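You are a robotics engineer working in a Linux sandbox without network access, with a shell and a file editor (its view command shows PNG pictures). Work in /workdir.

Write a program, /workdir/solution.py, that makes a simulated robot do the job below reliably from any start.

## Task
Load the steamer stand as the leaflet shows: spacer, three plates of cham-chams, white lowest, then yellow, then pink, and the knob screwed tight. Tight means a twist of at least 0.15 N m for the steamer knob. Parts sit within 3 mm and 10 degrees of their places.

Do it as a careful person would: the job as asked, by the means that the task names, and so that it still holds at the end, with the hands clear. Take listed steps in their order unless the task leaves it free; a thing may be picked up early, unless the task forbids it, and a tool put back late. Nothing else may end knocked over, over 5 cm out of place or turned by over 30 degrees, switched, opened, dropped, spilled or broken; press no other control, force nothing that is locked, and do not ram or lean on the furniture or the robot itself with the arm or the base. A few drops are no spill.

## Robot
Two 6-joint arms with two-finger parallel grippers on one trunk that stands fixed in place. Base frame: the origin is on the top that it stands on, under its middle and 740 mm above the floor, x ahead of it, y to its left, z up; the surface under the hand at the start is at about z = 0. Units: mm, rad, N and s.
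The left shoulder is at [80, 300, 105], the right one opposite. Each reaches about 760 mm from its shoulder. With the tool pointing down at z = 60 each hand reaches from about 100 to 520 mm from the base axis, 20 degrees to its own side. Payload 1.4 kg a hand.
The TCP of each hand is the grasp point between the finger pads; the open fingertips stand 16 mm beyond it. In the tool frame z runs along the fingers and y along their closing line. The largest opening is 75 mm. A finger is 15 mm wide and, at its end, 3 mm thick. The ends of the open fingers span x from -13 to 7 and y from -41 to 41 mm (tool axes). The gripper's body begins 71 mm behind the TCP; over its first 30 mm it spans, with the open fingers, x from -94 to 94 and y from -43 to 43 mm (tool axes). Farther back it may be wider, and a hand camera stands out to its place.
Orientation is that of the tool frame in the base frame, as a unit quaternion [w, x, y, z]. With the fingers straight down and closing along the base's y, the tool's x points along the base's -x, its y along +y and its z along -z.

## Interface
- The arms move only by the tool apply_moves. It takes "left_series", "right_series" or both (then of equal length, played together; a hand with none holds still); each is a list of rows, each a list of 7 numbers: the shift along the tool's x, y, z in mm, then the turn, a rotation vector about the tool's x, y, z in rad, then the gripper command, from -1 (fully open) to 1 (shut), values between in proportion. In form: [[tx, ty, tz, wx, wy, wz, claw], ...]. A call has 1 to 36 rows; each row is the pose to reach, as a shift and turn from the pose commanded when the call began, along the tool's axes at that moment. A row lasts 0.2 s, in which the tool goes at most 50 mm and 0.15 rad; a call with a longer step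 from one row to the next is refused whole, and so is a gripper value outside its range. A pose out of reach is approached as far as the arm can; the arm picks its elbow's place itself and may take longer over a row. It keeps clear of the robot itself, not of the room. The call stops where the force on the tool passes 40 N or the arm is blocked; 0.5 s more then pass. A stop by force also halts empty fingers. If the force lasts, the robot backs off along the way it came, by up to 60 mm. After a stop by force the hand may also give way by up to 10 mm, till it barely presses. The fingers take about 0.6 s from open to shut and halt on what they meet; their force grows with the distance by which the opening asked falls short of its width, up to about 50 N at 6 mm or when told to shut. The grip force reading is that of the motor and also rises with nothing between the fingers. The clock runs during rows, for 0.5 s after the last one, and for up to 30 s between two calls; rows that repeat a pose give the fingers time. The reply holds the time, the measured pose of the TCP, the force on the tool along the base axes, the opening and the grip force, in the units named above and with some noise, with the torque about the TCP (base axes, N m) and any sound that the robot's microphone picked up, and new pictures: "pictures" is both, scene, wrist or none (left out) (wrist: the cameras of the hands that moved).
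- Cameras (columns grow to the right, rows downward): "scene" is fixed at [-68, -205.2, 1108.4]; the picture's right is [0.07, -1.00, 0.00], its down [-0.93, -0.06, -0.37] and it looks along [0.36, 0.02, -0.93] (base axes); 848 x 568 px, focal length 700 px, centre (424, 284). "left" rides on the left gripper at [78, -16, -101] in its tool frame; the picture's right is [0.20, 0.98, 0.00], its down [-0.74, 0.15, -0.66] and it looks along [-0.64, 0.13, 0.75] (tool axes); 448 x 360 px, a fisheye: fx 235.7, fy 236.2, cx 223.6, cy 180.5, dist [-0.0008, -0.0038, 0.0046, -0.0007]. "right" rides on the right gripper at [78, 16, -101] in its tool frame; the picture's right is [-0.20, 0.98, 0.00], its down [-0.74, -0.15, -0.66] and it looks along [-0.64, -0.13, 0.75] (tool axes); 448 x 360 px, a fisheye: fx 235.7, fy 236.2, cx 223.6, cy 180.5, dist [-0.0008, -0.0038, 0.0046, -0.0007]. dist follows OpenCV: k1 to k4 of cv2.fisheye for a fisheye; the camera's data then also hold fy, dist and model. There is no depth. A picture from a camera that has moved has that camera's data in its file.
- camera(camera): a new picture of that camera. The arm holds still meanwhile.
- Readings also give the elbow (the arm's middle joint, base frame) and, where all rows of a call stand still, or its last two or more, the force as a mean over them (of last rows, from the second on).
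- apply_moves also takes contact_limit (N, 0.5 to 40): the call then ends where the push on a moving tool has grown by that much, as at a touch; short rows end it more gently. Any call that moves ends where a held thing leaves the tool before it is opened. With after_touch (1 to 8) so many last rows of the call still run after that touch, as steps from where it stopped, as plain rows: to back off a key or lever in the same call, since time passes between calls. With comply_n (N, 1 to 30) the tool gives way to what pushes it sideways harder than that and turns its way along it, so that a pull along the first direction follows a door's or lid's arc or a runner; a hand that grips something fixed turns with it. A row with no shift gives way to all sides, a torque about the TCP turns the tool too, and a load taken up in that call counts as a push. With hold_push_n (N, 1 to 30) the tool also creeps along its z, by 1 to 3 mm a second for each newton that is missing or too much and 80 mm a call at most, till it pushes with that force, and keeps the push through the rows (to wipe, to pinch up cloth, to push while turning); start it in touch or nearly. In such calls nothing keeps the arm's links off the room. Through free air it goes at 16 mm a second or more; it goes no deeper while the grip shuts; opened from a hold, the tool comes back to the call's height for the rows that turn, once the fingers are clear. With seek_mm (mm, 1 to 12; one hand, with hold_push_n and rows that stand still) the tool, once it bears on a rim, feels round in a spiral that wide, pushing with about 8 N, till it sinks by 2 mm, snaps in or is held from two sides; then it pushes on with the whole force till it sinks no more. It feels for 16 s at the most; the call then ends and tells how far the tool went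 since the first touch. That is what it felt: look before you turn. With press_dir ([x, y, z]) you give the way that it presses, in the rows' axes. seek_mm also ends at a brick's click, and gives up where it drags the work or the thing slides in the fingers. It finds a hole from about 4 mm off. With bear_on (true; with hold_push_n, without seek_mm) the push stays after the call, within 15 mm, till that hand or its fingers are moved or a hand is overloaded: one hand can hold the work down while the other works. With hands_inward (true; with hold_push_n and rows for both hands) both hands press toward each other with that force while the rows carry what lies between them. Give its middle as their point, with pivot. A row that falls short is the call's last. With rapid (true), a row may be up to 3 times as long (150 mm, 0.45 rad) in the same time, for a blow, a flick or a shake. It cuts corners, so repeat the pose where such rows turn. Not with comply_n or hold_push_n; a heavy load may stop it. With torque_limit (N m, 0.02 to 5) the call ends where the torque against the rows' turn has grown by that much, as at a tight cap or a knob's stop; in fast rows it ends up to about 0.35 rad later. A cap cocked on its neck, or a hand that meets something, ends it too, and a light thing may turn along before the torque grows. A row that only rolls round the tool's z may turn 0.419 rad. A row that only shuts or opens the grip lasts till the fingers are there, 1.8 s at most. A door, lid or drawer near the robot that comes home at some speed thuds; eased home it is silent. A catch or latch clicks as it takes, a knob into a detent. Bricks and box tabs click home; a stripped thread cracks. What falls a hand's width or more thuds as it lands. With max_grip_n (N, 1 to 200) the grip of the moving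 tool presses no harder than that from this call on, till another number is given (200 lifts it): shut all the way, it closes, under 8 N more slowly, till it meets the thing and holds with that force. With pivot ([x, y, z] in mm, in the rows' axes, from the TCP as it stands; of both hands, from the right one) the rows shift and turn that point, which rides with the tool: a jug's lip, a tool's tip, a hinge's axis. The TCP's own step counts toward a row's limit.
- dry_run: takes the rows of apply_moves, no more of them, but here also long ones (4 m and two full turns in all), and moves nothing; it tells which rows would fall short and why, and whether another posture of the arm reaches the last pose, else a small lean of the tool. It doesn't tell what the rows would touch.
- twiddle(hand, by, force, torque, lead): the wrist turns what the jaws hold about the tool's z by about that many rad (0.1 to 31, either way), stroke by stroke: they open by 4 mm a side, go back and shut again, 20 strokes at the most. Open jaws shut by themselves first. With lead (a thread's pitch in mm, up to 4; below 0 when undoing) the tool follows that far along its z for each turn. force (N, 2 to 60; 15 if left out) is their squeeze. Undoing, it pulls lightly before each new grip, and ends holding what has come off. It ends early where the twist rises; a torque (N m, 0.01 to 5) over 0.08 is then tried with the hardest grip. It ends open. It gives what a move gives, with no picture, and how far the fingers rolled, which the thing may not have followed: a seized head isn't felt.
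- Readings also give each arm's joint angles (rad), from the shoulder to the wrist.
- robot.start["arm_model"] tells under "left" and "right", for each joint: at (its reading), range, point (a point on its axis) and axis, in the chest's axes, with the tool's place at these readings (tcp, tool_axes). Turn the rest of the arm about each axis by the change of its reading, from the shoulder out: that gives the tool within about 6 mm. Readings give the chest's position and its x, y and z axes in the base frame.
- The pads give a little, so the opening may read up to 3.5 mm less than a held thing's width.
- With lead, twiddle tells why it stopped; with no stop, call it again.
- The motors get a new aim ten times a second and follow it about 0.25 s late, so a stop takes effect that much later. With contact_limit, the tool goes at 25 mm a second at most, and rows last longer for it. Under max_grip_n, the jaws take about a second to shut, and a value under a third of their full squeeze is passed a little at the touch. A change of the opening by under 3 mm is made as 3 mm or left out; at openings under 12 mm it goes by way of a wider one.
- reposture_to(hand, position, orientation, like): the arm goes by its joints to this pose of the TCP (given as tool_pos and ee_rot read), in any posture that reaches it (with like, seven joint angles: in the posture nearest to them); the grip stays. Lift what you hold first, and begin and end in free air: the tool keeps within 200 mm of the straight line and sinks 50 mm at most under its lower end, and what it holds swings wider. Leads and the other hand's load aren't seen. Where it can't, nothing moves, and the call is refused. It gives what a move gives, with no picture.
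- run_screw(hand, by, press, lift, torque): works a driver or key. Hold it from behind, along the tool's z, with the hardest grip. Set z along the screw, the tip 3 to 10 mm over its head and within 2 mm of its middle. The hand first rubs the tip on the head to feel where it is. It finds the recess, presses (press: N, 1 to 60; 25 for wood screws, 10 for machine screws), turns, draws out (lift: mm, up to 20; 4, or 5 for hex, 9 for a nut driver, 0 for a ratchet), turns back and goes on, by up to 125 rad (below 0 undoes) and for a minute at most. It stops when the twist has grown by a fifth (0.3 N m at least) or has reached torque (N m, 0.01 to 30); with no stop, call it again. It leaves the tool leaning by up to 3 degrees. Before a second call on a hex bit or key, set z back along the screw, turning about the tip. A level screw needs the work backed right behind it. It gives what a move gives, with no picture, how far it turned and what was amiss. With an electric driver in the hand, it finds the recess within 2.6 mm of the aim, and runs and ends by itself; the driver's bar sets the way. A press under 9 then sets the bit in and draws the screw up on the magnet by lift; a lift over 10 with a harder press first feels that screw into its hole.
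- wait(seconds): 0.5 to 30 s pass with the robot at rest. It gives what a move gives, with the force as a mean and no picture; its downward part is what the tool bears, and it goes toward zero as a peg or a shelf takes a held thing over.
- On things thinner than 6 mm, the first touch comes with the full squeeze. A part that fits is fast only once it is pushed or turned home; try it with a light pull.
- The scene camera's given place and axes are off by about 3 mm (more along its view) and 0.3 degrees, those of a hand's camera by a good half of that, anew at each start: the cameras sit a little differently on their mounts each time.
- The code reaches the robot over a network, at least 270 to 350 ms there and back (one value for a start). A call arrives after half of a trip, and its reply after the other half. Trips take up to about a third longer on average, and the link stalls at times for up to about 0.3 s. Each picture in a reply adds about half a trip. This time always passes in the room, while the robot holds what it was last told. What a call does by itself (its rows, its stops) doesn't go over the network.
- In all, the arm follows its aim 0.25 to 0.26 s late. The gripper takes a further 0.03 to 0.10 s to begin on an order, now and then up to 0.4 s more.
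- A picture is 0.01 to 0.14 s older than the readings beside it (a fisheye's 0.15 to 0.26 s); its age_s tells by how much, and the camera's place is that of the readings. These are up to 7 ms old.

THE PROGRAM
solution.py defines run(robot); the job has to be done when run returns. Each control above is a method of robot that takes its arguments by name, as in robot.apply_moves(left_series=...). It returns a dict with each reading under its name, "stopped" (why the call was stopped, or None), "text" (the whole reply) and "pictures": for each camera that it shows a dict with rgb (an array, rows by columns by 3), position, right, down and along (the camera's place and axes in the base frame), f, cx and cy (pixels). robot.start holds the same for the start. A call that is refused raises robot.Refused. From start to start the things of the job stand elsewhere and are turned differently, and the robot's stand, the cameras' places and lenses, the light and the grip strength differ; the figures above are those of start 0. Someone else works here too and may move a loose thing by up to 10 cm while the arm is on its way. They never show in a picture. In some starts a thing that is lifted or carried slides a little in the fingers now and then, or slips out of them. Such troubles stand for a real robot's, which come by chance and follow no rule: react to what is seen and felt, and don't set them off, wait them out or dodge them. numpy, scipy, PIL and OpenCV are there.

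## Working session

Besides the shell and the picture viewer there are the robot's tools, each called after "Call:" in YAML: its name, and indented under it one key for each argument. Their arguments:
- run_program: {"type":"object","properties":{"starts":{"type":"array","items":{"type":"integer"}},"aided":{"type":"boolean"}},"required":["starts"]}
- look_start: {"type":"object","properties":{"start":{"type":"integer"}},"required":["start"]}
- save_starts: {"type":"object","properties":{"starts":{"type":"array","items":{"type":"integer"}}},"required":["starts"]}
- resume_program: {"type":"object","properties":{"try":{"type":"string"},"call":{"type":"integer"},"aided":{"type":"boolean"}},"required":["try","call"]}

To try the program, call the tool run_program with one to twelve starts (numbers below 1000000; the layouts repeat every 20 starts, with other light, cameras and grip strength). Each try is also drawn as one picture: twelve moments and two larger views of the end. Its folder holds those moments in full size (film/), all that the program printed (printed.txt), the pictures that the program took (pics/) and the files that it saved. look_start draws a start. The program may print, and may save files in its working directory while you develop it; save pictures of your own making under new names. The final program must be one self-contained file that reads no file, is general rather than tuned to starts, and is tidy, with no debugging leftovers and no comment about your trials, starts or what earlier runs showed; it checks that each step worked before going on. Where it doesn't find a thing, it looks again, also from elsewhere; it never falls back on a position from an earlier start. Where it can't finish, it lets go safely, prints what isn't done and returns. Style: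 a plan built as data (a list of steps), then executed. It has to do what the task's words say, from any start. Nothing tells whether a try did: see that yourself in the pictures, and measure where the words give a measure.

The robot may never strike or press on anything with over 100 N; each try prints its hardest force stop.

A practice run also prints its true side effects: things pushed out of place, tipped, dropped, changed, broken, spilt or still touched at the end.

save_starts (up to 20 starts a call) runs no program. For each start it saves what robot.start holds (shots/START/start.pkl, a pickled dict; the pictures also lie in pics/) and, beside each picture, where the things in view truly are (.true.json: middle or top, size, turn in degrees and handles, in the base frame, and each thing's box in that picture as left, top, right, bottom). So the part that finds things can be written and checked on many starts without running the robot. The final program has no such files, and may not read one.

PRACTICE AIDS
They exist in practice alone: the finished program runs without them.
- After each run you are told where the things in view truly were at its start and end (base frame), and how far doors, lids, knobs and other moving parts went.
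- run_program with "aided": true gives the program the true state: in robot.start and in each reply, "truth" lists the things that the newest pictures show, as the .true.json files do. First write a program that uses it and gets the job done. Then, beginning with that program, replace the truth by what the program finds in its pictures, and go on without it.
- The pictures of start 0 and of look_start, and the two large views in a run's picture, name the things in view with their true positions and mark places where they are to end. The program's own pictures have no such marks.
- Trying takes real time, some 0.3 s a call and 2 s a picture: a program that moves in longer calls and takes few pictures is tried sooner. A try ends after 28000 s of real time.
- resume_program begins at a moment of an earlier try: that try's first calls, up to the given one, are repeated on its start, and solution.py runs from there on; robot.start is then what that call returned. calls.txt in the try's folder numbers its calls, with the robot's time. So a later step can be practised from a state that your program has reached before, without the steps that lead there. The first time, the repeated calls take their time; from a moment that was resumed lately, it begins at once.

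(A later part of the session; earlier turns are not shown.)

```bash
cd /workdir/dev; cat src/d_view.py src/e_parts.py
```

```text
# ---------------------------------------------------------------- pictures

FINGER = np.array([(8, -1, 17), (-8, -1, 17), (8, 4, 17), (9, 7, -5), (9, 30, -50), (9, 0, -55),
                   (-90, 1, -48), (-90, 30, -48)], float)


def blur(image, sigma):
    return cv2.GaussianBlur(image, (0, 0), sigma)


class View:
    """A picture from a hand's camera, and where it was taken from."""

    def __init__(self, picture, arm):
        self.lens, self.arm, self.state = picture, arm, arm.state
        self.rgb = picture["rgb"].astype("float32")
        self.soft = blur(self.rgb, 0.6)
        self.logs = np.log(self.soft + 10)
        smooth = np.log(blur(self.rgb, 1.0) + 6)
        self.green = smooth[..., 1] - np.maximum(smooth[..., 0], (smooth[..., 0] + smooth[..., 2]) / 2)
        self.tints = np.dstack([self.logs[..., 1], 2 * self.green])
        bright = np.log(self.rgb.mean(2) + 8)
        self.specks = blur(bright, 1.8) - blur(bright, 0.8)
        self.rough = np.hypot(*np.gradient(blur(bright, 0.8)))
        self.seen = {}
        self.update()
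        self.free = self.past_the_robot(arm.opening)
        greens = self.green[(self.free > 0) & (self.green > 0.22)]
        self.table = np.clip((self.green - 0.42 * (np.median(greens) if greens.size else 0.4)) / 0.1 + 0.5, 0, 1)

    def update(self):
        """Take up the newest calibration."""
        self.tool = chain(self.arm.foot, self.arm.joints(*self.state)[0])[0]
        self.T = self.tool @ self.arm.eye
        self.at = self.T[:3, 3]

    def place(self, thing):
        """Where this picture showed the thing; None if it didn't."""
        return self.T @ self.seen[thing] if thing in self.seen else None

    def past_the_robot(self, opening):
        """A mask of the pixels in which no part of the robot stands."""
        rows, columns = np.indices(self.green.shape)
        free = (np.hypot(columns - self.lens["cx"], rows - self.lens["cy"]) < 245).astype("uint8")
        parts = [(FINGER + (0, opening / 2, 0)) * (1, sign, 1) for sign in (1, -1)]
        parts.append(grid((-90, 9), (-opening / 2 - 32, opening / 2 + 32), (-46, -140)))
        share = np.linspace(0, 1, 8)[:, None, None, None]
        for part in parts:
            self.hide(free, carry(self.tool, (part[:, None] * share + part * (1 - share)).reshape(-1, 3)))
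        for foot in (*FOOT.values(), np.zeros(3)):
            self.hide(free, turned((42, 0), (42, 70), (42, 140)) + foot * (1, 1, 0))
        return cv2.erode(free, np.ones((5, 5), "uint8"), borderValue=0)

    def hide(self, mask, points):
        ahead = unit(points - self.at) @ self.T[:3, 2] > 0.1
        if ahead.sum() > 2:
            cv2.fillConvexPoly(mask, cv2.convexHull(np.round(self.project(points[ahead])).astype("int32")), 0)

    def without(self, things, before=None):
        """The same view with the things masked out, or only those parts that may hide the point `before`."""
        view = copy.copy(self)
        view.free = self.free.copy()
        for part in (part for thing in things for part in thing.parts()):
            middle = part.mean(0)
            if before is None or part[:, 2].min() > before[2] or (
                    part[:, 2].max() > before[2] and gap(middle, self.at) < gap(before, self.at)):
                self.hide(view.free, part + 1.5 * unit(part - middle))
        return view

    def unmasked(self):
        view = copy.copy(self)
        view.free = np.ones_like(self.free)
        return view

    def bend(self, angle):
        k, square = self.lens["dist"], angle**2
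        return 1 + square * (k[0] + square * (k[1] + square * (k[2] + square * k[3])))

    def project(self, points):
        X, lens = (points - self.at) @ self.T[:3, :3], self.lens
        out = np.hypot(X[..., 0], X[..., 1]) + 1e-9
        angle = np.minimum(np.arctan2(out, X[..., 2]), 1.5)
        return (lens["cx"], lens["cy"]) + X[..., :2] * (angle * self.bend(angle) / out)[..., None] * (lens["f"], lens["fy"])

    def rays(self, uv):
        lens = self.lens
        offset = (uv - (lens["cx"], lens["cy"])) / (lens["f"], lens["fy"])
        angle = norm(offset, axis=-1, keepdims=True)
        angle = angle / self.bend(angle)
        return np.concatenate([unit(offset) * np.sin(angle), np.cos(angle)], -1) @ self.T[:3, :3].T

    def on_level(self, uv, height):
        rays = self.rays(uv)
        return self.at + rays * (height - self.at[2]) / np.minimum(rays[..., 2:], -1e-3)

    def pick(self, image, uv, order=1):
        if image.ndim == 3:
            return np.stack([self.pick(image[..., k], uv, order) for k in range(image.shape[2])], -1)
        return ndimage.map_coordinates(image, [uv[..., 1], uv[..., 0]], order=order, mode="nearest")

    def shows(self, uv):
        return self.pick(self.free, uv, 0) > 0

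    def overhead(self, points, steepest=25):
        """The pixels of points on the table, and which of them show from at least that many degrees above."""
        uv = self.project(points)
        return uv, self.shows(uv) & (unit(self.at - points)[..., 2] > math.sin(rad(steepest)))

    def across(self, points, along, outward):
        """The pixels of points on a contour, and its normals in the picture."""
        uv = self.project(points)
        normal = unit((self.project(points + 0.1 * along) - uv)[:, ::-1] * (1, -1))
        return uv, normal * np.sign(((self.project(points + 0.1 * outward) - uv) * normal).sum(1))[:, None]

    def edges(self, image, uv, normal, width, sign):
        """The steepest rise (sign 1), fall (-1) or change of colour (0) within `width` px along each normal."""
        steps = np.arange(-width - 1, width + 1.1, 0.5)
        profile = self.pick(image, uv[:, None] + normal[:, None] * steps[:, None])
        slope = profile[:, 3:-1] - profile[:, 1:-3]
        slope = sign * slope if sign else (slope * unit(profile[:, -1:] - profile[:, :1])).sum(2)
        best, row = slope[:, 1:-1].argmax(1) + 1, np.arange(len(uv))
        a, b, c = (slope[row, best + k] for k in (-1, 0, 1))
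        found = uv + normal * (steps[best + 2] + 0.25 * np.clip((a - c) / np.minimum(a - 2 * b + c, -1e-9), -2, 2))[:, None]
        return found, b * ((b >= a) & (b >= c) & self.shows(found))

    def spots(self, uv, width):
        """The darkest speck within `width` px of each pixel."""
        steps = np.arange(-width, width + 0.01, 0.125)
        around = grid(steps, steps)
        depth = self.pick(self.specks, uv[:, None] + around, 3)
        best = around[depth.argmax(1)]
        return uv + best, depth.max(1) * (np.abs(best).max(1) < width - 0.1) * self.shows(uv)


class Fit:
    """A pose fitted to features, each a point of the thing that should lie on a line in the picture."""

    def __init__(self, T, features, view, widths, guess, stray, swell=0.3, noise=0.5):
        """features(view, T, width) gives named groups of (points, normals, pixels, 1 on an outline else 0).
        The fit starts at T. `stray` is how far the guess may be off, `swell` how far outlines may (px)."""
        firmness, swell = np.diag(np.r_[stray, swell]**-2.0), 0.0
        for width in widths:
            groups = features(view, T, width)
            X, normal, uv = (np.concatenate([group[k] for group in groups.values()]) for k in range(3))
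            names = np.concatenate([[name] * len(group[0]) for name, group in groups.items()])
            outer = np.concatenate([[group[3]] * len(group[0]) for group in groups.values()])
            for _ in range(4):
                near = nudged(T, np.eye(7, 6, -1) * 1e-4)
                misses = ((view.project(carry(near, X)) - uv) * normal).sum(-1)
                miss, J = misses[0] + swell * outer, np.c_[(misses[1:] - misses[0]).T * 1e4, outer]
                weight = 1 / (1 + (miss / max(0.5, width / 4))**2) / noise**2
                spread = np.linalg.inv(J.T @ (weight[:, None] * J) + firmness)
                step = -spread @ (J.T @ (weight * miss) + firmness @ np.r_[off_guess(T, guess), swell])
                T, swell = nudged(T, step[:6]), swell + step[6]
        self.T, self.at, self.spread, self.plain = T, T[:3, 3], spread[:6, :6], False
        self.score = np.exp(-2 * miss**2).sum() - swell**2 * firmness[6, 6]
        self.met = {name: int((np.abs(miss[np.flatnonzero(names.astype(str) == name)]) < 0.8).sum()) for name in groups}

    def turn_within(self, angle):
        self.spread[5, 5] = angle**2
        return self


def off_guess(T, guess):
    """The shift and lean of T from the guess; its turn about its own axis is left to the features."""
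    return np.r_[T[:3, 3] - guess[:3, 3], np.cross(guess[:3, 2], T[:3, 2])]


def fourfold(points):
    return np.vstack([points @ spin(2, k * QUARTER).T for k in range(4)])


def level_edge(view, T, shape, image, width, sign, least, outline=0):
    """Features on an edge that runs level in the thing's own frame."""
    X, outward = shape
    uv, normal = view.across(carry(T, X), np.cross(UP, outward) @ T[:3, :3].T, outward @ T[:3, :3].T)
    found, strength = view.edges(image, uv, normal, width, sign)
    keep = strength > least
    return X[keep], normal[keep], found[keep], outline


def silhouette(view, T, cloud, count, image, width, least):
    """Features on the outline of a convex cloud."""
    X, uv, normal = outline(view, T, cloud, count)
    found, strength = view.edges(image, uv, normal, width, 0)
    keep = strength > least
    return X[keep], normal[keep], found[keep], 1


def loose(shift, height, lean, yaw=10.0):
    return np.array([shift, shift, height, lean, lean, yaw])


def outline(view, T, cloud, count):
    """Points on the silhouette of a convex cloud: in its own frame, as pixels, and the normals there."""
    uv = view.project(carry(T, cloud))
    ring = cv2.convexHull(uv.astype("float32"), returnPoints=False)[:, 0]
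    ring = np.r_[ring, ring[0]]
    sides = np.diff(uv[ring], axis=0)
    run = np.r_[0, np.cumsum(norm(sides, axis=1))]
    at = (np.arange(count) + 0.5) * run[-1] / count
    X = np.column_stack([np.interp(at, run, values) for values in cloud[ring].T])
    return X, view.project(carry(T, X)), unit(sides[np.searchsorted(run, at) - 1, ::-1] * (1, -1))


# ---------------------------------------------------------------- each kind of thing in a picture

DOTS = fourfold(grid(45.85 + 7.98 * np.arange(-2, 3), (-4.5, 4.5), [POCKET_FLOOR]))
WALLS = fourfold(grid((44, 50, 56, 62), (-16.5, -13.5, -10.5, 10.5, 13.5, 16.5), [7]))
BASE_FACE = (58.1, 8.0)
QUARTER_TURNS = rad(np.arange(-45, 45, 0.5))


def square(half, height, count, share):
    """Points along the middle `share` of a square's sides, and the way out from each."""
    return (fourfold(grid([half], np.linspace(-half, half, count) * share, [height])),
            fourfold(np.tile([1.0, 0, 0], (count, 1))))


def seek_disc(view, T, radius, height, doubt):
    """T shifted by up to `doubt` so that a disc lies on something that stands out from the green table."""
    steps = np.arange(-doubt, doubt + 1, 3)
    shifts = grid(steps, steps, np.arange(-2, 3) * doubt / 5)
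    X, outward = circle(radius, height, 60)
    X, outward = carry(T, X), outward @ T[:3, :3].T
    normal = view.across(X, np.cross(T[:3, 2], outward), outward)[1]
    uv = view.project(X + shifts[:, None])
    seen = view.shows(uv)
    step = np.clip(view.pick(view.green, uv + 2.5 * normal) - view.pick(view.green, uv - 2.5 * normal), -0.15, 0.15)
    return shifted(T, shifts[((step * seen).sum(1) / (seen.sum(1) + 10)).argmax()])


def disc_edge(view, T, radius, height, width):
    image, least = (view.logs[..., 2], 0.03) if width > 3 else (view.soft[..., 2], 2)
    return level_edge(view, T, circle(radius, height, 120), image, width, -1, least, 1)


def bore_edge(view, T, height, width):
    return level_edge(view, T, square(BORE_HALF, height, 5, 0.6), view.soft[..., 1], width, 1, 6)


def plate_rim(view, T, width):
    return {"rim": disc_edge(view, T, PLATE_RIM, PLATE_TOP, max(width, 2.5))}


def plate_features(view, T, width):
    found, depth = view.spots(view.project(carry(T, DOTS)), min(width, 2))
    keep = depth > 0.008
    dots = np.repeat(DOTS[keep], 2, 0), np.tile(np.eye(2), (keep.sum(), 1)), np.repeat(found[keep], 2, 0), 0
    return plate_rim(view, T, width) | {"dots": dots}


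def plate_turned(view, T):
    """T turned so that the pockets' walls fall on edges and the steam holes on specks, and how well the walls show."""
    turns = T @ upright((0, 0, 0), QUARTER_TURNS)
    uv = view.project(carry(turns, WALLS))
    walls = (view.pick(view.rough, uv) * view.shows(uv)).sum(1) / (view.shows(uv).sum(1) + 1) + 0.01
    contrast = walls / np.roll(walls, len(walls) // 2)
    uv = view.project(carry(turns, DOTS))[:, None] + grid(*[range(-3, 4)] * 2)[:, None]
    holes = (np.clip(view.pick(view.specks, uv), -0.05, 0.04) * view.shows(uv)).mean(2).max(1)
    best = (holes + 0.03 * walls / walls.max()).argmax()
    return turns[best], contrast[best]


def fit_plate(view, guess, stray):
    """The fit tells the plate's turn only where its pockets show, and exactly only where its steam holes do."""
    T = seek_disc(view, guess, PLATE_RIM, PLATE_TOP, stray[0]) if stray[0] > 5 else guess
    rim = Fit(T, plate_rim, view, (9, 5, 2.5), guess, np.r_[stray[:5], 0.01])
    if rim.met["rim"] < 30:
        return None
    rim.T, contrast = plate_turned(view, rim.T)
    fit = Fit(rim.T, plate_features, view, (2, 1.5, 1.25), guess, np.r_[stray[:5], 1])
    uv = view.project(carry(fit.T, DOTS))
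    depth = (view.pick(view.specks, uv) * view.shows(uv)).sum() / (view.shows(uv).sum() + 1)
    if fit.met["rim"] < 30 or fit.met["dots"] < 16 or depth < 0.035:
        fit = rim.turn_within(0.08 if contrast > 1.8 else 10)
    fit.plain = (contrast > 2.3 and fit.met["rim"] >= 85) or (depth > 0.05 and fit.met["rim"] >= 50)
    return fit


def rod_line(view, T, width):
    """Features for the rod's axis above the spacer: where three of its edges show best, however it is turned."""
    side = np.cross(T[:3, 2], unit((view.at - T[:3, 3]) * (1, 1, 0)))
    share, offsets = np.linspace(0, 1, 36), np.arange(-width - 7, width + 7.01, 0.125)
    X = np.interp(share, (0, 1), (SPACER_SEAT + SPACER_HEIGHT + 9, ROD_TOP - 3))[:, None] * UP
    uv = view.project(carry(T, X)[:, None] + offsets[:, None] * side)
    seen = view.shows(uv).all(1)
    strip = ndimage.uniform_filter1d(view.pick(view.logs, uv), 3, axis=0)
    slope = norm(np.gradient(ndimage.gaussian_filter1d(strip, 2, axis=1), axis=1), axis=2) * 8
    slope = np.sqrt(slope + 0.01) * seen[:, None]
    ends = grid(*[np.arange(-width, width + 0.01, 0.25)] * 2)
    shifts = ends[:, :1] * (1 - share) + ends[:, 1:] * share
    index = np.round((shifts + width) * 8).astype(int)[..., None] + np.arange(113)
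    profile = slope[np.arange(len(X))[:, None], index].mean(1)
    corners = np.round(56 + 44 * np.sin(QUARTER_TURNS[::4, None] + (-QUARTER, 0, QUARTER))).astype(int)
    apart = np.minimum(np.abs(corners[:, 1:2] - corners[:, ::2]).min(1) / 16, 1)
    left, middle, right = np.moveaxis(profile[:, corners], -1, 0)
    best = (left + right + 0.7 * apart * (middle - np.median(profile[:, 32:81], axis=1)[:, None])).max(1).argmax()
    keep = np.flatnonzero(seen & (seen.mean() > 0.5) & (np.abs(ends[best]).max() < width))[::3]
    uv, normal = view.across(carry(T, X[keep]) + shifts[best, keep, None] * side, T[:3, 2], side)
    return X[keep], normal, uv, 0


def stand_base(view, T, width):
    return {"rim": disc_edge(view, T, *BASE_FACE, width)}


def stand_features(view, T, width):
    return stand_base(view, T, 2.5) | {"rod": rod_line(view, T, width)}


def fit_stand(view, guess, stray):
    """The stand without plates."""
    stray = np.r_[stray[:5], 0.01]
    rim = Fit(seek_disc(view, guess, *BASE_FACE, stray[0]), stand_base, view, (7, 4, 2.5), guess, stray, swell=0.5)
    if rim.met["rim"] < 45:
        return None
    fit = Fit(rim.T, stand_features, view, (np.clip(round(100 * stray[3]), 2, 5), 2), guess, stray, swell=0.5)
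    rod = view.project(carry(fit.T, np.outer(np.linspace(50, ROD_TOP, 20), UP)))
    fit.plain = fit.met["rim"] >= 75 and fit.met["rod"] >= 6 and view.pick(view.table, rod)[view.shows(rod)].mean() < 0.6
    return fit.turn_within(10) if fit.met["rim"] >= 45 else None


def sideways(view, T, doubt, step):
    """Shifts of up to `doubt` across the line of sight."""
    steps = step * np.arange(-(doubt // step), doubt // step + 1)
    return grid(steps, steps) @ np.linalg.svd((T[:3, 3] - view.at)[None])[2][1:]


def spacer_features(view, T, width):
    top = level_edge(view, T, circle(SLEEVE_RADIUS, SPACER_HEIGHT, 28), view.soft, width, 0, 4, 1)
    return {"top": top, "bore": bore_edge(view, T, SPACER_HEIGHT, width),
            "side": silhouette(view, T, CLOUDS["spacer"], 24, view.logs, width, 0.04)}


def fit_spacer(view, guess, stray):
    """First the black square of its bore is sought, at every turn."""
    shifts = sideways(view, guess, min(1.5 * stray[:3].max(), 12), 0.7)
    tries = shifted(guess @ upright((0, 0, 0), QUARTER_TURNS[::20, None]), shifts).reshape(-1, 4, 4)
    inner, outer = (view.pick(view.logs[..., 1], view.project(carry(tries, square(half, SPACER_HEIGHT, 4, share)[0])))
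                    for half, share in ((2.8, 0.9), (5.8, 0.75)))
    T = tries[(np.quantile(outer, 0.3, axis=1) - inner.mean(1)).argmax()]
    fit = Fit(T, spacer_features, view, (2, 1.5, 1.5), guess, np.r_[stray[:5], 0.3])
    fit.plain = fit.met["bore"] >= 17 and fit.met["top"] >= 22
    return fit if fit.met["bore"] >= 10 and fit.met["bore"] + fit.met["top"] >= 22 else None


def knob_features(view, T, width):
    features = {}
    for part, other, count in (("knob", "neck", 40), ("neck", "knob", 24)):
        X, normal, found, _ = silhouette(view, T, CLOUDS[part], count, view.tints, width, 0.03)
        _, uv, outward = outline(view, T, CLOUDS[other], 30)
        keep = ((view.project(carry(T, X))[:, None] - uv) * outward).sum(2).max(1) > 1
        features[part] = X[keep], normal[keep], found[keep], 1
    return features


def fit_knob(view, guess, stray):
    """It is less green than the table, and darker than anything else."""
    fit = fit_outline(view, guess, np.r_[stray[:5], 0.01], "knob", knob_features, [0], [view.table, view.logs[..., 1]])
    inner, around = (colours_at(view, fit.T, "knob", share) for share in (0.7, 2.2))
    fit.plain = fit.met["knob"] >= 18 and sum(fit.met.values()) >= 25 and np.median(inner[:, 1]) < np.median(around[:, 1]) + 0.25
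    return fit.turn_within(10) if fit.met["knob"] + fit.met["neck"] >= 16 else None


def seek_outline(view, T, kind, doubt, turns, image):
    """T shifted by up to `doubt` and turned so that `image` rises outward all round the thing."""
    shifts, tries = sideways(view, T, doubt, norm(view.at - T[:3, 3]) / 130), []
    for turn in turns:
        turned_T = pose(T[:3, 3], spin(2, turn) @ T[:3, :3])
        X, _, normal = outline(view, turned_T, CLOUDS[kind], 28)
        uv = view.project(carry(turned_T, X) + shifts[:, None])
        step = view.pick(image, uv + 2 * normal) - view.pick(image, uv - 2 * normal)
        score = (np.tanh(step / 0.4) * view.shows(uv)).sum(1)
        tries.append((score.max(), shifted(turned_T, shifts[score.argmax()])))
    return max(tries, key=lambda scored: scored[0])[1]


def fit_outline(view, guess, stray, kind, features, turns, images):
    starts = [seek_outline(view, guess, kind, 1.5 * stray[:3].max(), turns, image) for image in images]
    return max((Fit(T, features, view, (3, 2, 1.5), guess, stray) for T in starts), key=lambda fit: fit.score)


def sweet_features(view, T, width):
    return {"outline": silhouette(view, T, CLOUDS["sweet"], 48, view.soft, width, 4)}


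def fit_sweet(view, guess, stray):
    """It is redder than the table and the board, and of a warmer hue than the steel."""
    turns = rad(np.arange(-90, 90, 15) if stray[5] > 0.5 else (-12, 0, 12) if stray[5] > 0.25 else [0])
    fit = fit_outline(view, guess, stray, "sweet", sweet_features, turns, [view.logs @ way for way in ((-1, 0, 0), (-3, 1, 2))])
    fit.share = fit.met["outline"] / max(view.shows(outline(view, fit.T, CLOUDS["sweet"], 48)[1]).sum(), 25)
    fit.plain = fit.met["outline"] >= 35
    return fit if fit.share >= 0.55 else None


def colours_at(view, T, kind, share):
    """The log colours along a thing's outline, shrunk or grown by that share."""
    uv = outline(view, T, CLOUDS[kind], 24)[1]
    return view.pick(view.logs, uv.mean(0) + share * (uv - uv.mean(0)))


def sweet_colour(view, T):
    red, green, blue = np.median(colours_at(view, T, "sweet", 0.55), axis=0)
    return "yellow" if green - blue > 0.2 else "pink" if red + blue - 2 * green > 0.2 else "white"


FITS = {"plate": fit_plate, "stand": fit_stand, "spacer": fit_spacer, "knob": fit_knob, "sweet": fit_sweet}
```

```bash
cd /workdir/dev; cat src/f_find.py src/g_survey.py
```

```text
# ---------------------------------------------------------------- finding things and keeping track of them

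COLOURS = ("white", "yellow", "pink")
WANTED = {("stand", None): 1, ("plate", None): 3, ("spacer", None): 1, ("knob", None): 1} | {
    ("sweet", colour): 4 for colour in COLOURS}
DISCS = {"plate": (PLATE_RIM, PLATE_TOP), "stand": BASE_FACE}


def disc(radius):
    n = int(radius)
    return (np.hypot(*np.mgrid[-n:n + 1, -n:n + 1]) <= radius).astype("uint8")


class TopView:
    """A picture redrawn on a level at some height."""

    CELL = 3.0

    def __init__(self, view, height):
        steps = np.arange(-450, 451, self.CELL)
        self.view, self.spots = view, grid(steps, steps, [height]).reshape(len(steps), -1, 3) + view.at * (1, 1, 0)
        self.uv, seen = view.overhead(self.spots, 28)
        self.seen = seen.astype("float32")

    def mean(self, image, inner, outer):
        """Round each spot, the image's mean between two radii, and the share of that ring which shows."""
        ring = disc(outer / self.CELL).astype("float32")
        ring *= np.hypot(*(np.indices(ring.shape) - len(ring) // 2)) >= inner / self.CELL
        total, shown = (cv2.filter2D(layer, -1, ring / ring.sum(), borderType=cv2.BORDER_CONSTANT)
                        for layer in (self.view.pick(image, self.uv) * self.seen, self.seen))
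        return total / np.maximum(shown, 1e-3), shown

    def blobs(self, image, inner, ring, shown, least):
        """Spots round which the image is higher within `inner` than on the ring, the plainest first."""
        (within, shown_within), (around, shown_around) = self.mean(image, 0, inner), self.mean(image, *ring)
        score = (within - around) * (shown_within > shown) * (shown_around > 0.7 * shown)
        peaks = (score > least) & (score == ndimage.maximum_filter(score, int(2 * ring[0] / self.CELL)))
        return self.spots[peaks][np.argsort(-score[peaks])]


def likely_spots(view, kind):
    """Where the picture may show a thing of that kind."""
    if kind in DISCS:
        radius = DISCS[kind][0]
        return TopView(view, 9).blobs(1 - view.table, radius - 7, (radius + 8, radius + 18), 0.55, 0.55)[:4]
    if kind == "sweet":
        return TopView(view, 14).blobs(view.logs[..., 0], 9, (26, 34), 0.8, 0.2)[:20]
    return TopView(view, 14).blobs(1 - view.table, 7, (30, 38), 0.8, 0.35)[:10]


def fit_lying(view, thing, doubt):
    """A resting cham-cham, tried in each way that it can lie; the picture votes on them."""
    if thing.askew:
        return fit_sweet(view, thing.T, loose(doubt, 2, 0.3, 0.3))
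    T, fits = thing.T, {}
    for k in np.argsort(-thing.votes, kind="stable")[:1 if thing.votes.max() - np.sort(thing.votes)[-2] > 40 else 4]:
        middle = view.on_level(view.project(T[:3, 3]), thing.bed + ROLL_HEIGHTS[k])
        guess = pose(middle, spin(2, yaw_of(T)) @ spin(0, ROLLS[k]))
        if fit := fit_sweet(view, guess, loose(2, 1, 0.02, 0.2) if fits else loose(doubt, 1, 0.02, 0.3)):
            fits[k], T = fit, fit.T
    if not fits:
        return None
    best = max(fits.values(), key=lambda fit: fit.score)
    if best.score > 28 and thing.votes.max() - np.sort(thing.votes)[-2] <= 40:
        thing.votes += [max(fits[k].score - best.score, -20) if k in fits else -20 for k in range(len(ROLLS))]
    best.T = upright(best.at, yaw_of(best.T))
    return best


class Eyes:
    """Keeps the room up to date with what the hands' cameras show."""

    def __init__(self, room):
        self.room, self.calibration = room, Calibration(room.arms)
        self.practice = dict.fromkeys(room.arms, 0)
        self.sought, self.hunches = list(DISCS), []

    def doubt(self, arm):
        """How far from its known place a thing may show in this arm's pictures."""
        return 7 + 40 / (1 + self.practice[arm])**1.5

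    def missing(self):
        return [wanted for wanted, count in WANTED.items()
                if len(self.room.all(*wanted)) < count and wanted[0] in self.sought]

    def look(self, arm):
        view = arm.look()
        self.follow(view, self.room.things)
        self.discover(view)
        self.push_wall(view)
        return view

    def refresh(self, view):
        self.calibration.solve()
        view.update()
        for thing in self.room.things:
            if thing.mark:
                thing.T = thing.mark.T
                self.room.lay(thing)
        if stand := self.room.one("stand"):
            for thing in self.room.things:
                if thing.stacked:
                    thing.T = stand.T @ thing.seat

    def sightings_of(self, mark):
        return [sighting for sighting in self.calibration.sightings if sighting.mark is mark]

    def follow(self, view, things):
        """Measure anew those of the things that the picture should show, and forget any that has gone."""
        top = self.room.top
        for thing in [t for t in things if t is top or (t.mark and not (top and t.kind == "stand"))]:
            far, large = norm(view.at - thing.at), thing.kind in DISCS
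            known = len(self.sightings_of(thing.mark))
            if far > (460 if large else 380 if known < 6 else 230):
                continue
            points = thing.parts()[0]
            clear = view.without([t for t in self.room.things if t is not thing], points.mean(0))
            uv, shown = clear.overhead(points, 18)
            if shown.mean() < (0.4 if large else 0.7):
                continue
            if fit := self.measure(clear, thing, self.doubt(view.arm) + (15 if large else 4) * (known == 1)):
                self.record(view, thing, fit)
            elif thing.mark and far < 330 and shown.mean() > 0.85:
                if view.pick(view.table, uv.mean(0) + 0.7 * (uv - uv.mean(0))).mean() > (0.3 if large else 0.9):
                    self.room.things.remove(thing)
        self.refresh(view)
        if top in view.seen:
            self.follow_in_pockets(view)

    def follow_in_pockets(self, view):
        """Measure the cham-chams in the top plate against that plate."""
        room, frame = self.room, view.place(self.room.top) @ inverse(self.room.top.seat)
        for thing in [thing for thing in room.stacked("sweet") if thing.at[2] > room.top.at[2]]:
            guess, clear = frame @ thing.seat, view.without([t for t in room.things if t is not thing], thing.at)
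            if norm(view.at - thing.at) < 280 and clear.overhead(carry(guess, CLOUDS["sweet"]), 30)[1].mean() > 0.7:
                fit = fit_sweet(clear, guess, loose(4, 0.4, 0.03, 0.2))
                if fit and fit.met["outline"] >= 28 and fit.share > 0.72:
                    view.seen[thing] = inverse(view.T) @ fit.T
                    thing.seats.append(inverse(frame) @ fit.T)
                    x, y, yaw = np.mean([[*seat[:2, 3], wrap(yaw_of(seat) - yaw_of(thing.seat))] for seat in thing.seats[-3:]], 0)
                    room.stack(thing, upright((x, y, thing.seat[2, 3]), yaw_of(thing.seat) + yaw))

    @staticmethod
    def measure(view, thing, doubt):
        if thing.kind == "sweet":
            return fit_lying(view, thing, doubt)
        stray = loose(doubt, doubt, doubt / 400 + 0.04 * thing.stacked) if thing.kind in DISCS else loose(doubt, 1, 0.02)
        return FITS[thing.kind](view, thing.T, stray)

    def record(self, view, thing, fit):
        """Pass a sighting on to the calibration. Of a small thing only the direction counts."""
        owner, height, spread, T = thing, 0.0, fit.spread.copy(), fit.T
        far, sight = norm(fit.at - view.at), unit(fit.at - view.at)
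        off = norm(np.cross(fit.at - thing.at, sight))
        moved = off > 4 + far / 80
        if thing.stacked:
            owner, height = self.room.one("stand"), thing.seat[2, 3]
            if abs(fit.at[2] - height) > 2 + self.doubt(view.arm) / 4:
                return
            turn = wrap(yaw_of(T) - yaw_of(thing.T), QUARTER)
            turn *= abs(turn) > math.sqrt(spread[5, 5])
            T, moved = upright(fit.at, yaw_of(thing.T) + turn), off > 1 + far / 250 or abs(turn) > rad(1)
            spread = np.diag(np.r_[spread.diagonal()[:3] + (0.1, 0.1, 0.3), 1, 1, min(spread[5, 5], 1) + rad(0.3)**2])
        elif thing.kind not in DISCS:
            spread = np.diag([*[(0.4 + far / 300)**2] * 3, 9, 9, spread[5, 5] + (far / 5000)**2])
            spread[:3, :3] += 900 * np.outer(sight, sight)
        if moved and self.doubt(view.arm) < 10 and len(self.sightings_of(owner.mark)) > (not thing.stacked):
            owner.mark = Landmark(T if thing.stacked else pose(fit.at, owner.T[:3, :3]), owner.mark.height, owner.mark.doubt)
        view.seen[thing] = inverse(view.T) @ T
        self.calibration.add(view, owner.mark, T, spread, height, math.pi if thing.kind == "sweet" else QUARTER)
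        self.practice[view.arm] += thing.kind in DISCS

    def discover(self, view):
        """Look for what is missing. What isn't plain enough is kept as a hunch."""
        room, doubt = self.room, self.doubt(view.arm)
        for kind in sorted({kind for kind, _ in self.missing()}, key=("plate", "stand", "sweet", "spacer", "knob").index):
            large, clear = kind in DISCS, view.without(room.things)
            for spot in likely_spots(clear, kind):
                if norm(view.at - spot) > 440 or not self.may_lie_at(kind, spot):
                    continue
                bed = BOARD_TOP * (room.off_board(spot) < 0)
                middle = view.on_level(view.project(spot), bed + (9 if large else 10 if kind == "sweet" else 15))
                guess = upright([*middle[:2], bed + 10 * (kind == "sweet")])
                fit = FITS[kind](view if large else clear, guess,
                                 loose(doubt, doubt, doubt / 400) if large else loose(7, 2, 0.03))
                if not fit or abs(fit.at[2] - guess[2, 3]) > doubt or not self.may_lie_at(kind, fit.at):
                    continue
                thing = Thing(kind, fit.T, sweet_colour(view, fit.T) if kind == "sweet" else None)
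                if not fit.plain:
                    self.hunches.append(thing)
                elif (kind, thing.colour) in self.missing():
                    room.put(thing, upright([*fit.at[:2], guess[2, 3]], yaw_of(fit.T)))
                    room.things.append(thing)
                    room.found_at.append(fit.at)
                    self.record(view, thing, fit)
                    self.refresh(view)

    def may_lie_at(self, kind, point):
        """Whether the place is within reach and free of everything that is known."""
        room, point, size = self.room, point * (1, 1, 0), DISCS[kind][0] - 25 if kind in DISCS else 4
        return (min(gap(point, foot) for foot in FOOT.values()) < 680 and point[0] > 0
                and all(t.distance(point + 8 * UP) > size for t in room.things if t.kind != "board" and t.at[2] < 30)
                and (kind in DISCS or (room.to_cards[room.cells(point)] > 0 and room.heights[room.cells(point)] < 25)))

    def push_wall(self, view):
        """The wall on the left stands beyond the plates, and beyond the farthest bare table that has been seen."""
        edges = [self.room.left_wall] + [plate.at[1] + PLATE_RIM + 12 for plate in self.room.loose("plate")]
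        if view.at[1] > self.room.left_wall - 400:
            top = TopView(view, 0)
            share, shown = top.mean(view.table, 0, 20)
            edges += list(top.spots[(share > 0.9) & (shown > 0.9), 1] + 18 - 1.5 * self.doubt(view.arm))
        self.room.left_wall = max(edges)

    def chart(self, views):
        """Map what isn't bare table: the board, the upright cards and the low clutter."""
        room, cell, x = self.room, Room.CELL, Room.SPOTS[..., 0]
        votes, bare = np.zeros((2, *x.shape))
        for view in views:
            view.update()
            uv, shown = view.without(room.things).overhead(Room.SPOTS)
            votes, bare = votes + shown, bare + shown * view.pick(view.table, uv)
        covered = bare < 0.35 * votes
        room.things = [thing for thing in room.things if thing.kind != "board"]
        if (T := board_on(np.where(votes > 0, covered, 0.5))) is not None:
            room.things.append(Thing("board", T))
        covered &= (room.off_board(Room.SPOTS) > 10) & (Room.SPOTS[..., 1] < room.left_wall)
        cards = ndimage.binary_opening(covered & (x > Room.FAR), disc(20 / cell))
        room.to_cards = cell * (ndimage.distance_transform_edt(~cards) - ndimage.distance_transform_edt(cards))
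        if not cards.any():
            room.to_cards = Room.FAR - x
        clutter = np.zeros(x.shape, "uint8")
        low = ndimage.binary_opening(covered & (x > 110) & (x <= Room.FAR), disc(1)).astype("uint8")
        for contour in cv2.findContours(low, cv2.RETR_EXTERNAL, cv2.CHAIN_APPROX_SIMPLE)[0]:
            if cv2.contourArea(cv2.convexHull(contour)) * cell**2 > 5000:
                cv2.fillConvexPoly(clutter, cv2.convexHull(contour), 1)
        room.heights = clutter * np.minimum(8 + cell * ndimage.distance_transform_edt(clutter), Room.CLUTTER)


def board_on(covered):
    """The pose of the square board on a map of the table, if there is one."""
    covered, tries = blur(covered.astype("float32"), 1.0), []
    (inner, _), (outer, _) = (square(BOARD_HALF + d, 0, 15, 0.9) for d in (-4, 8))

    def score(T):
        within, around = (ndimage.map_coordinates(covered, np.moveaxis(
            (carry(T, ring) - Room.SPOTS[0, 0])[..., :2] / Room.CELL, -1, 0), order=1) for ring in (inner, outer))
        return (within - around).mean(-1)

    filled = ndimage.uniform_filter(covered, int(1.8 * BOARD_HALF / Room.CELL))[::2, ::2] > 0.8
    places = Room.SPOTS[::2, ::2][filled & (Room.SPOTS[::2, ::2, 0] < Room.FAR)]
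    if not len(places):
        return None
    tries = [upright(places, yaw) for yaw in QUARTER_TURNS[::8]]
    best = max((T[score(T).argmax()] for T in tries), key=score)
    x, y, yaw = grid(np.arange(-6, 7), np.arange(-6, 7), rad(np.arange(-3, 3.1, 0.5))).T
    near = upright(best[:3, 3] + np.c_[x, y, 0 * x], yaw_of(best) + yaw)
    return near[score(near).argmax()] if score(near).max() > 0.5 else None


# ---------------------------------------------------------------- looking round

def bearing(arm, point):
    return math.atan2(point[1] - FOOT[arm.side][1], point[0] - FOOT[arm.side][0])


def vantages(arm, point, distances, skip=()):
    """Clear poses that show `point` past the fingertips: also their joints, lines of sight and how good they are."""
    heading, tilt, distance = grid(rad(np.arange(-105, 106, 15)), rad(np.arange(-10, 51, 10)), distances).T
    axes, eye = hand_axes(heading + bearing(arm, point), tilt), arm.eye[:3, 3]
    sight = axes @ unit(80 * UP - eye)
    T = pose(point - sight * distance[:, None] - axes @ eye, axes)
    q = arm.reach(T)
    line = point - (sight * distance[:, None])[:, None] * np.linspace(0.2, 0.9, 24)[:, None]
    past = np.min([t.distance(line).min(1) for t in arm.room.things if t not in (*skip, arm.held)] + [0 * distance + 25], 0)
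    good = (arm.leeway(q) > 0.02) & (arm.travel_clearance(q) > TRAVEL_GAP + 4) & (sight[:, 2] < -0.45) & (past > 8)
    worth = past / 25 - distance / 500 - 3 * np.maximum(sight[:, 2] + 0.7, 0)
    return T[good], q[good], sight[good], worth[good]


def lookouts(arm):
    """Clear poses all over the arm's side of the table, and their joints."""
    swing, out, heading, tilt, height = grid(rad(np.arange(-100, 101, 20)), (190, 270, 350, 420),
                                             rad([-90, -45, 0, 45, 90]), rad([8, 20, 32]), (150, 205)).T
    T = pose(FOOT[arm.side] * (1, 1, 0) + out[:, None] * flat(swing) + np.outer(height, UP),
             hand_axes(swing + heading, tilt))
    q = arm.reach(T)
    good = (arm.leeway(q) > 0.02) & (arm.travel_clearance(q) > TRAVEL_GAP + 5)
    return T[good], q[good]


def coverage(arm, T, spots):
    """How well the camera shows each spot on the table, from 0 to 1, with the tool at T."""
    rays = carry(inverse(T), spots) - arm.eye[:3, 3]
    distance, height = norm(rays, axis=-1), (T @ arm.eye)[..., 2, 3:]
    ahead, aside = np.arctan2(-rays[..., 0], rays[..., 2]), np.abs(rays[..., 1]) / distance
    return np.clip((480 - distance) / 120, 0, 1) * (ahead > 0.03) * (ahead < 0.66) * (aside < 0.66) * (
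        height > 0.55 * distance)


class Scout:
    """Takes the hands' cameras to where there is something to see."""

    SPOTS = grid(np.arange(50, 640, 25), np.arange(-750, 900, 25), [0])

    def __init__(self, room, eyes):
        self.room, self.eyes, self.tried, self.last_seen = room, eyes, [], np.zeros(3)

    @property
    def arms(self):
        """The arms that have been calibrated."""
        return [arm for arm in self.room.arms if self.eyes.practice[arm] >= 2]

    def use(self, arm):
        for other in self.room.arms:
            if other is not arm:
                other.park()

    def look_from(self, arm, T):
        self.use(arm)
        arm.travel(T)
        return self.eyes.look(arm)

    def sweep(self, arms, interest, done, laps):
        """Look from one place after another, each the best for the spots not yet seen, until done()."""
        visited, views = [], []
        for _ in range(laps):
            unseen = interest * (np.min([gap(self.SPOTS, FOOT[arm.side]) for arm in arms], 0) < 660)
            while not done():
                if closer := self.follow_hunch(arms):
                    views += closer
                    continue
                offers = []
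                for arm in arms:
                    T, q = lookouts(arm)
                    gain = coverage(arm, T, self.SPOTS) @ (unseen * (self.SPOTS[:, 1] < self.room.left_wall + 300))
                    for earlier in visited:
                        gain *= norm(difference(T, earlier) * (1, 1, 1, 100, 100, 100), axis=1) > 75
                    worth = gain * (gain > 5) / (900 + norm((q - arm.q) * JOINT_REACH, axis=1) + 1200 * arm.parked)
                    offers += [(worth.max(), arm, T[worth.argmax()])] if worth.any() else []
                if not offers:
                    break
                _, arm, T = max(offers, key=lambda offer: offer[0])
                visited.append(T)
                try:
                    views.append(self.look_from(arm, T))
                    unseen = unseen * (1 - coverage(arm, T, self.SPOTS))
                except Setback:
                    continue
        return views

    def follow_hunch(self, arms):
        """Take a closer look at something that may be a missing thing."""
        while self.eyes.hunches:
            hunch = self.eyes.hunches.pop(0)
            if (any(kind == hunch.kind for kind, _ in self.eyes.missing()) and self.eyes.may_lie_at(hunch.kind, hunch.at)
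                    and all(gap(hunch.at, at) > 40 for at in self.tried)):
                self.tried.append(hunch.at)
                for arm in sorted(arms, key=lambda arm: gap(hunch.at, FOOT[arm.side]) + 200 * arm.parked):
                    if views := self.tour(arm, hunch.at * (1, 1, 0) + 12 * UP, 1):
                        return views
        return []

    def tour(self, arm, point, count, skip=(), distances=(200, 250, 300, 360), liking=None, until=None):
        """Look at a point from as many directions, as different as the arm can make them."""
        T, q, sight, worth = vantages(arm, point, distances, skip)
        worth, novelty, views = worth + (liking(sight) if liking else 0), np.full(len(T), 9.0), []
        for _ in range(min(count, len(T))):
            k = (worth + novelty - norm((q - arm.q) * JOINT_REACH, axis=1) / 3000).argmax()
            novelty = np.minimum(novelty, norm(sight - sight[k], axis=1) + 0.15 * norm(q - q[k], axis=1))
            try:
                views.append(self.look_from(arm, T[k]))
            except Setback:
                worth[k] = -99
            if until and views and until(views[-1]):
                break
        return views

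    def find_discs(self):
        """Find the stand and the plates from high up, then calibrate each arm on them."""
        room = self.room
        self.views = self.sweep(room.arms, np.ones(len(self.SPOTS)), lambda: not self.eyes.missing(), 3)
        self.require_all()
        room.heights = np.minimum(room.heights, Room.CLUTTER)
        for arm in room.arms:
            near = sorted(room.things, key=lambda thing: gap(thing.at, FOOT[arm.side]))
            for thing, count in zip(near, (2, 2) if gap(near[1].at, FOOT[arm.side]) < 600 else (3,)):
                self.views += self.tour(arm, thing.at, count, [thing])

    def find_small_things(self):
        """Look over the table round the stand, map it, and find everything else in those pictures."""
        eyes, stand = self.eyes, self.room.one("stand")
        near = (gap(self.SPOTS, stand.at) < 500) & (self.SPOTS[:, 1] < stand.at[1] + 250)
        self.views += self.sweep(self.arms, 1.0 * near, lambda: False, 1)
        views, eyes.sought = [view for view in self.views if view.arm in self.arms], list(FITS)
        eyes.chart(views)
        for view in views[::-1]:
            view.update()
            eyes.discover(view)
        for view in views:
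            view.update()
            eyes.follow(view, [thing for thing in self.room.loose() if thing.kind != "plate" and thing not in view.seen])
        eyes.chart(views)
        self.search(stand.at)

    def search(self, near):
        """Find whatever is missing, beginning round where it was last."""
        self.tried = []
        if self.eyes.missing():
            interest = 0.3 + 3 * (gap(self.SPOTS, near) < 150)
            self.sweep(self.arms, interest, lambda: not self.eyes.missing(), 3)
            self.require_all()

    def require_all(self):
        if missing := self.eyes.missing():
            raise Stuck("cannot find the " + ", ".join(str(Thing(kind, None, colour)) for kind, colour in missing))

    def make_sure_of_roll(self, thing):
        """Look at a cham-cham from the sides, from where its likeliest two rolls differ most in width."""
        def liking(sight):
            across = unit(np.cross(sight, thing.T[:3, 0])) @ thing.T[:3, :3]
            first, second = ((across @ spin(0, roll) @ CLOUDS["sweet"].T).max(1) for roll in ROLLS[np.argsort(-thing.votes)[:2]])
            return 0.6 * np.abs(first - second) - 1.5 * (sight @ thing.T[:3, 0])**2

        roll = thing.roll
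        for turn in range(3):
            if thing.askew or thing.roll_is_sure or thing not in self.room.things:
                break
            arms = sorted(self.arms, key=lambda arm: gap(thing.at, FOOT[arm.side]) + 150 * arm.parked)
            self.tour(arms[turn // 2 % len(arms)], thing.at, 1, [thing], (160, 200, 250), liking)
        return thing.roll != roll or thing.askew or thing not in self.room.things
```

```bash
cd /workdir/dev; cat src/h_choose.py
```

```text
# ---------------------------------------------------------------- choosing what to move, and how

Grasps = namedtuple("Grasps", "poses costs width opening")
Move = namedtuple("Move", "cost arm thing grasp width opening goal relay")

RISE, LOOKING, LETTING_GO = 45.0, 60.0, 8.0
ON_THE_ROD, OVER_THE_ROD = 150.0, 188.0
KNOB_GRIP, KNOB_OPENING = 27.0, 46.0
FINGERTIPS = grid((-7.5, 7.5), (-1, 1), [16])


def round_grasps(height, width):
    """Tool poses in the frame of an upright round part."""
    heading, tilt = grid(rad(np.arange(0, 360, 7.5)), rad([-45, -35, -25, -12, 0, 12, 22, 30, 35, 40, 45, 50])).T
    return Grasps(pose(height * UP, hand_axes(heading, tilt)), 3 * np.abs(tilt - rad(33)), width, width + 16)


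def sweet_grasps(by_the_ends, depth, cost):
    """Tool poses in the frame of a cham-cham; the fingertips reach `depth` past its middle."""
    heading, tilt, bank = grid(np.array([0, math.pi]) + QUARTER * by_the_ends, rad(np.arange(-32, 41, 8)),
                               rad([0] if by_the_ends else [-16, -8, 0, 8, 16])).T
    on_pad = np.c_[np.clip(2 * tilt, -1, 1) * (7 - depth), 0 * tilt, 16 - depth * (1 - np.abs(bank))]
    axes, width = hand_axes(heading, tilt, bank), 2 * SWEET_HALVES[1 - by_the_ends]
    return Grasps(pose(-(axes @ on_pad[..., None])[..., 0], axes), cost + 2.5 * tilt**2 + 20 * bank**2, width, width + 10)


GRASPS = {"spacer": round_grasps(21, 18), "plate": round_grasps(33, 18), "knob": round_grasps(29, 32),
          "sweet": sweet_grasps(False, 4.5, 0)}
BY_THE_ENDS, SHALLOW = sweet_grasps(True, 4.5, 2), [sweet_grasps(False, 1.5, 12), sweet_grasps(True, 1.5, 14)]


def backed_off(T, by):
    """T lifted by so much, along the flats of the fingers."""
    closing = T[..., :3, 1]
    return shifted(T, by * unit(UP - closing * closing[..., 2:]))


def landing(T, width, level):
    """T lifted a little, and so far that the fingertips stay above the level as they let go."""
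    lowest = carry(T, FINGERTIPS * (1, (width + LETTING_GO) / 2 + 3, 1))[..., 2].min(-1)
    return shifted(T, np.multiply.outer(np.maximum(level + 0.8 - lowest, 1.0), UP))


def strain(arm, T):
    """What it costs that the joints come near their limits, at each pose and above it."""
    leeway = np.minimum(arm.leeway(arm.reach(T)), arm.leeway(arm.reach(shifted(T, RISE * UP))))
    return np.where(leeway > 0.015, 8 * np.maximum(0.2 - leeway, 0), np.inf)


def effort(arm, T, opening, skip=(), rise=RISE, opening_above=LOOKING):
    """What it costs to come down to each pose; infinite where that can't be done."""
    cost = strain(arm, T)
    for lift, width in ((0, opening), (6, opening), (rise / 2, opening), (rise, opening_above)):
        alive = np.flatnonzero(np.isfinite(cost))
        free = arm.clearance(arm.reach(backed_off(T[alive], lift)), width, skip)
        cost[alive] += np.where(free > (2 if lift else 0.2), (lift > 0) * np.maximum(7 - free, 0)**2 / 14, np.inf)
    return cost


def swing(arm, T, most, opening, skip):
    """How far the hand can turn either way from T, about the upright through its middle."""
    turns = np.linspace(-most, most, 41)
    q = arm.reach(pose(T[:3, 3], spin(2, turns) @ T[:3, :3]))
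    free = (arm.leeway(q) > 0.03) & (arm.clearance(q, opening, skip) > 1)
    runs = ndimage.label(free)[0]
    return turns[runs == runs[20]][[0, -1]] if free[20] else np.zeros(2)


class Planner:
    """Weighs the ways to get one of some things to one of some goals, directly or by a stop on the table."""

    SPOTS = grid(np.arange(130, 521, 26), np.arange(-520, 700, 26), [0])

    def __init__(self, room, scout):
        self.room, self.scout = room, scout

    def into_pockets(self, arm, goals, skip=()):
        """For each goal and grasp of a cham-cham, the cost of setting it down there."""
        grasps, level = GRASPS["sweet"], self.room.top.at[2] + PLATE_TOP
        T = landing(goals[:, None] @ grasps.poses, grasps.width, level).reshape(-1, 4, 4)
        return effort(arm, T, grasps.width + LETTING_GO, skip).reshape(len(goals), -1)

    def onto_rod(self, arm, goals, kind):
        """The same for a part that goes on the rod. It should go far down, and be free to turn."""
        grasps = GRASPS[kind]
        T = (goals[:, None] @ grasps.poses).reshape(-1, 4, 4)
        cost = effort(arm, T, grasps.width + LETTING_GO, (), OVER_THE_ROD - ON_THE_ROD, grasps.width + LETTING_GO)
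        for turn in rad([-45, -30, 30, 45]) * (0.3 if kind == "plate" else 1):
            cost += np.minimum(strain(arm, pose(T[:, :3, 3], spin(2, turn) @ T[:, :3, :3]) - pose(20 * UP) + pose()), 4) / 2
        for depth in np.arange(20, ON_THE_ROD - self.room.next_seat, 20):
            alive = np.flatnonzero(np.isfinite(cost))
            q = arm.reach(shifted(T[alive], -depth * UP))
            cost[alive] += 0.8 * (arm.clearance(q, grasps.width + LETTING_GO, self.room.stacked("plate")) < 2)
        return cost.reshape(len(goals), -1)

    def strokes(self, knob):
        """The arm and grasp that turn the knob best, and how far they can turn either way."""
        offers = []
        for arm in self.scout.arms:
            for heading, tilt in grid(rad(np.arange(-60, 61, 30)), rad([22, 30, 38, 46])):
                grasp = pose(KNOB_GRIP * UP, hand_axes(bearing(arm, knob.at) + heading, tilt))
                low, high = swing(arm, shifted(grasp, knob.at), rad(55), KNOB_OPENING, [knob])
                ends = upright(knob.at, np.array([low, 0, high])) @ grasp
                cost = np.minimum(strain(arm, ends), (9, 9, np.inf)).sum() + 2 * (tilt + low - high) + abs(heading) + 0.3 * arm.parked
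                offers += [(cost, arm, grasp, low, high)] if high - low > 0.7 and np.isfinite(cost) else []
        if not offers:
            raise Stuck("neither hand can turn the knob")
        return min(offers, key=lambda offer: offer[0])[1:]

    def picks(self, arm, thing, grasps):
        if thing.mark and self.room.top and self.shaded(thing):
            return np.full(len(grasps.poses), np.inf)
        return grasps.costs + effort(arm, thing.T @ grasps.poses, grasps.opening, [thing]) + 0.5 * arm.parked

    def shaded(self, thing):
        """Whether the thing lies where a plate on the stand overhangs it."""
        return gap(thing.parts()[0], self.room.one("stand").at).min() < PLATE_RIM + 3

    def cut_off(self, thing):
        """Whether the thing would be hard to take once the plates are on the stand."""
        self.room.things.append(Thing("stack", self.room.one("stand").T))
        least = min(self.picks(arm, thing, GRASPS[thing.kind]).min() for arm in self.scout.arms)
        self.room.things.pop()
        return self.shaded(thing) or least > 3 + min(self.picks(arm, thing, GRASPS[thing.kind]).min() for arm in self.scout.arms)

    def best(self, things, goals, onward):
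        """The next move. `onward` gives, for each arm, the cost of each goal and grasp."""
        grasps, moves = GRASPS[things[0].kind], []
        for thing in things:
            for arm, costs in onward.items():
                if not (thing.askew or thing.roll) and np.isfinite(costs).any():
                    total = costs + self.picks(arm, thing, grasps)
                    goal, k = np.unravel_index(total.argmin(), total.shape)
                    moves.append(Move(total.min(), arm, thing, grasps.poses[k], *grasps[2:], goals[goal], False))
        least = min(costs.min() for costs in onward.values())
        if min((move.cost for move in moves), default=np.inf) > least + 5:
            later = [(costs.min(0)[k] + grasps.costs[k], arm, k) for arm, costs in onward.items()
                     for k in np.argsort(costs.min(0) + grasps.costs)[:5]]
            moves += [move._replace(cost=move.cost + 3) for thing in things if (move := self.relay(thing, later))]
        return min((move for move in moves if np.isfinite(move.cost)), key=lambda move: move.cost, default=None)

    def free_spots(self, thing):
        """Poses in which the thing could lie in the open, on the board or among the parts."""
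        room, size = self.room, 24 if thing.kind == "sweet" else CYLINDERS[thing.kind][0][0]
        spots, off = self.SPOTS.copy(), room.off_board(self.SPOTS)
        free = (np.abs(off) > size + 12) & (gap(spots, room.one("stand").at) > size + 125)
        free &= np.min([gap(spots, foot) for foot in FOOT.values()], 0) > size + 120
        free &= (off < 0) | (gap(spots[:, None], room.found_at).min(1) < 110)
        for other in room.things:
            if other is not thing and other.kind != "board":
                free &= other.distance(spots + other.at[2] * UP + 4 * UP) > size + 22
        ring = spots[:, None] + np.vstack([np.zeros(3), circle(size + 25, 0, 12)[0]])
        free &= ((room.heights[room.cells(ring)] == 0) & (room.to_cards[room.cells(ring)] > 30)
                 & (ring[..., 1] < room.left_wall - 30)).all(1)
        spots[:, 2] = BOARD_TOP * (off < 0) + SWEET_HALVES[2] * (thing.kind == "sweet")
        return upright(spots[free, None], rad(np.arange(0, 360, 15))).reshape(-1, 4, 4)

    def relay(self, thing, later=None):
        """A move to a free spot, where one of the `later` grasps (cost, arm, index) is easy. A roll is undone."""
        spots, usual = self.free_spots(thing), GRASPS[thing.kind]
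        if later is None:
            later = [(0, arm, k) for arm in self.scout.arms for k in np.argsort(usual.costs)[:2]]
        later = [entry for entry in later if np.isfinite(entry[0])]
        if not later or not len(spots):
            return None
        second = np.array([cost + strain(arm, spots @ usual.poses[k]) for cost, arm, k in later])
        ways = [(usual, 0.0, 8 * bool(thing.roll))]
        if thing.kind == "sweet":
            ways += [(BY_THE_ENDS, 0.85 * thing.roll, 0)] + [(grasps, 0.0, 0) for grasps in SHALLOW]
        moves = []
        for grasps, roll, penalty in ways:
            for arm in self.scout.arms:
                if any(move.cost < grasps.costs.min() + penalty for move in moves):
                    continue
                after = pose((0, 0, 0), spin(0, -roll)) @ grasps.poses
                lean = np.arccos(-after[:, 2, 2])
                picks = self.picks(arm, thing, grasps) + penalty + np.where(lean < rad(52), 2.5 * lean**2 * bool(roll), np.inf)
                for k in [k for k in np.argsort(picks)[:5] if np.isfinite(picks[k])]:
                    near = np.argsort(second.min(0) + strain(arm, spots @ after[k]) + gap(spots[:, :3, 3], thing.at) / 300)[:24]
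                    T = landing(spots[near] @ after[k], grasps.width, spots[near, 2, 3] // 12 * 12)
                    cost = picks[k] + effort(arm, T, grasps.width + LETTING_GO, [thing]) + gap(T[:, :3, 3], thing.at) / 300
                    for j, way in enumerate(second[:, near].argmin(0)):
                        onward, taker, g = later[way]
                        if np.isfinite(cost[j]) and j in np.argsort(cost)[:3]:
                            total = cost[j] + onward + effort(taker, spots[near[j:j + 1]] @ usual.poses[g], usual.opening, [thing])[0]
                            goal = spots[near[j]] @ pose((0, 0, 0), spin(0, -roll))
                            moves.append(Move(total, arm, thing, grasps.poses[k], *grasps[2:], goal, True))
        return min((move for move in moves if np.isfinite(move.cost)), key=lambda move: move.cost, default=None)

    def rid(self, arm):
        """A move that puts down what the arm holds."""
        thing, grasp, spots = arm.held, inverse(arm.hold), self.free_spots(arm.held)
        spots = spots[np.argsort(strain(arm, spots @ grasp) + gap(spots[:, :3, 3], arm.T[:3, 3]) / 300)[:200]]
        T = landing(spots @ grasp, arm.opening, spots[:, 2, 3] // BOARD_TOP * BOARD_TOP)
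        cost = effort(arm, T, arm.opening + LETTING_GO) + np.arange(len(T)) / 200
        if not np.isfinite(cost).any():
            raise Stuck(f"there is nowhere to put the {thing} down")
        return Move(cost.min(), arm, thing, grasp, arm.opening, None, spots[cost.argmin()], True)
```

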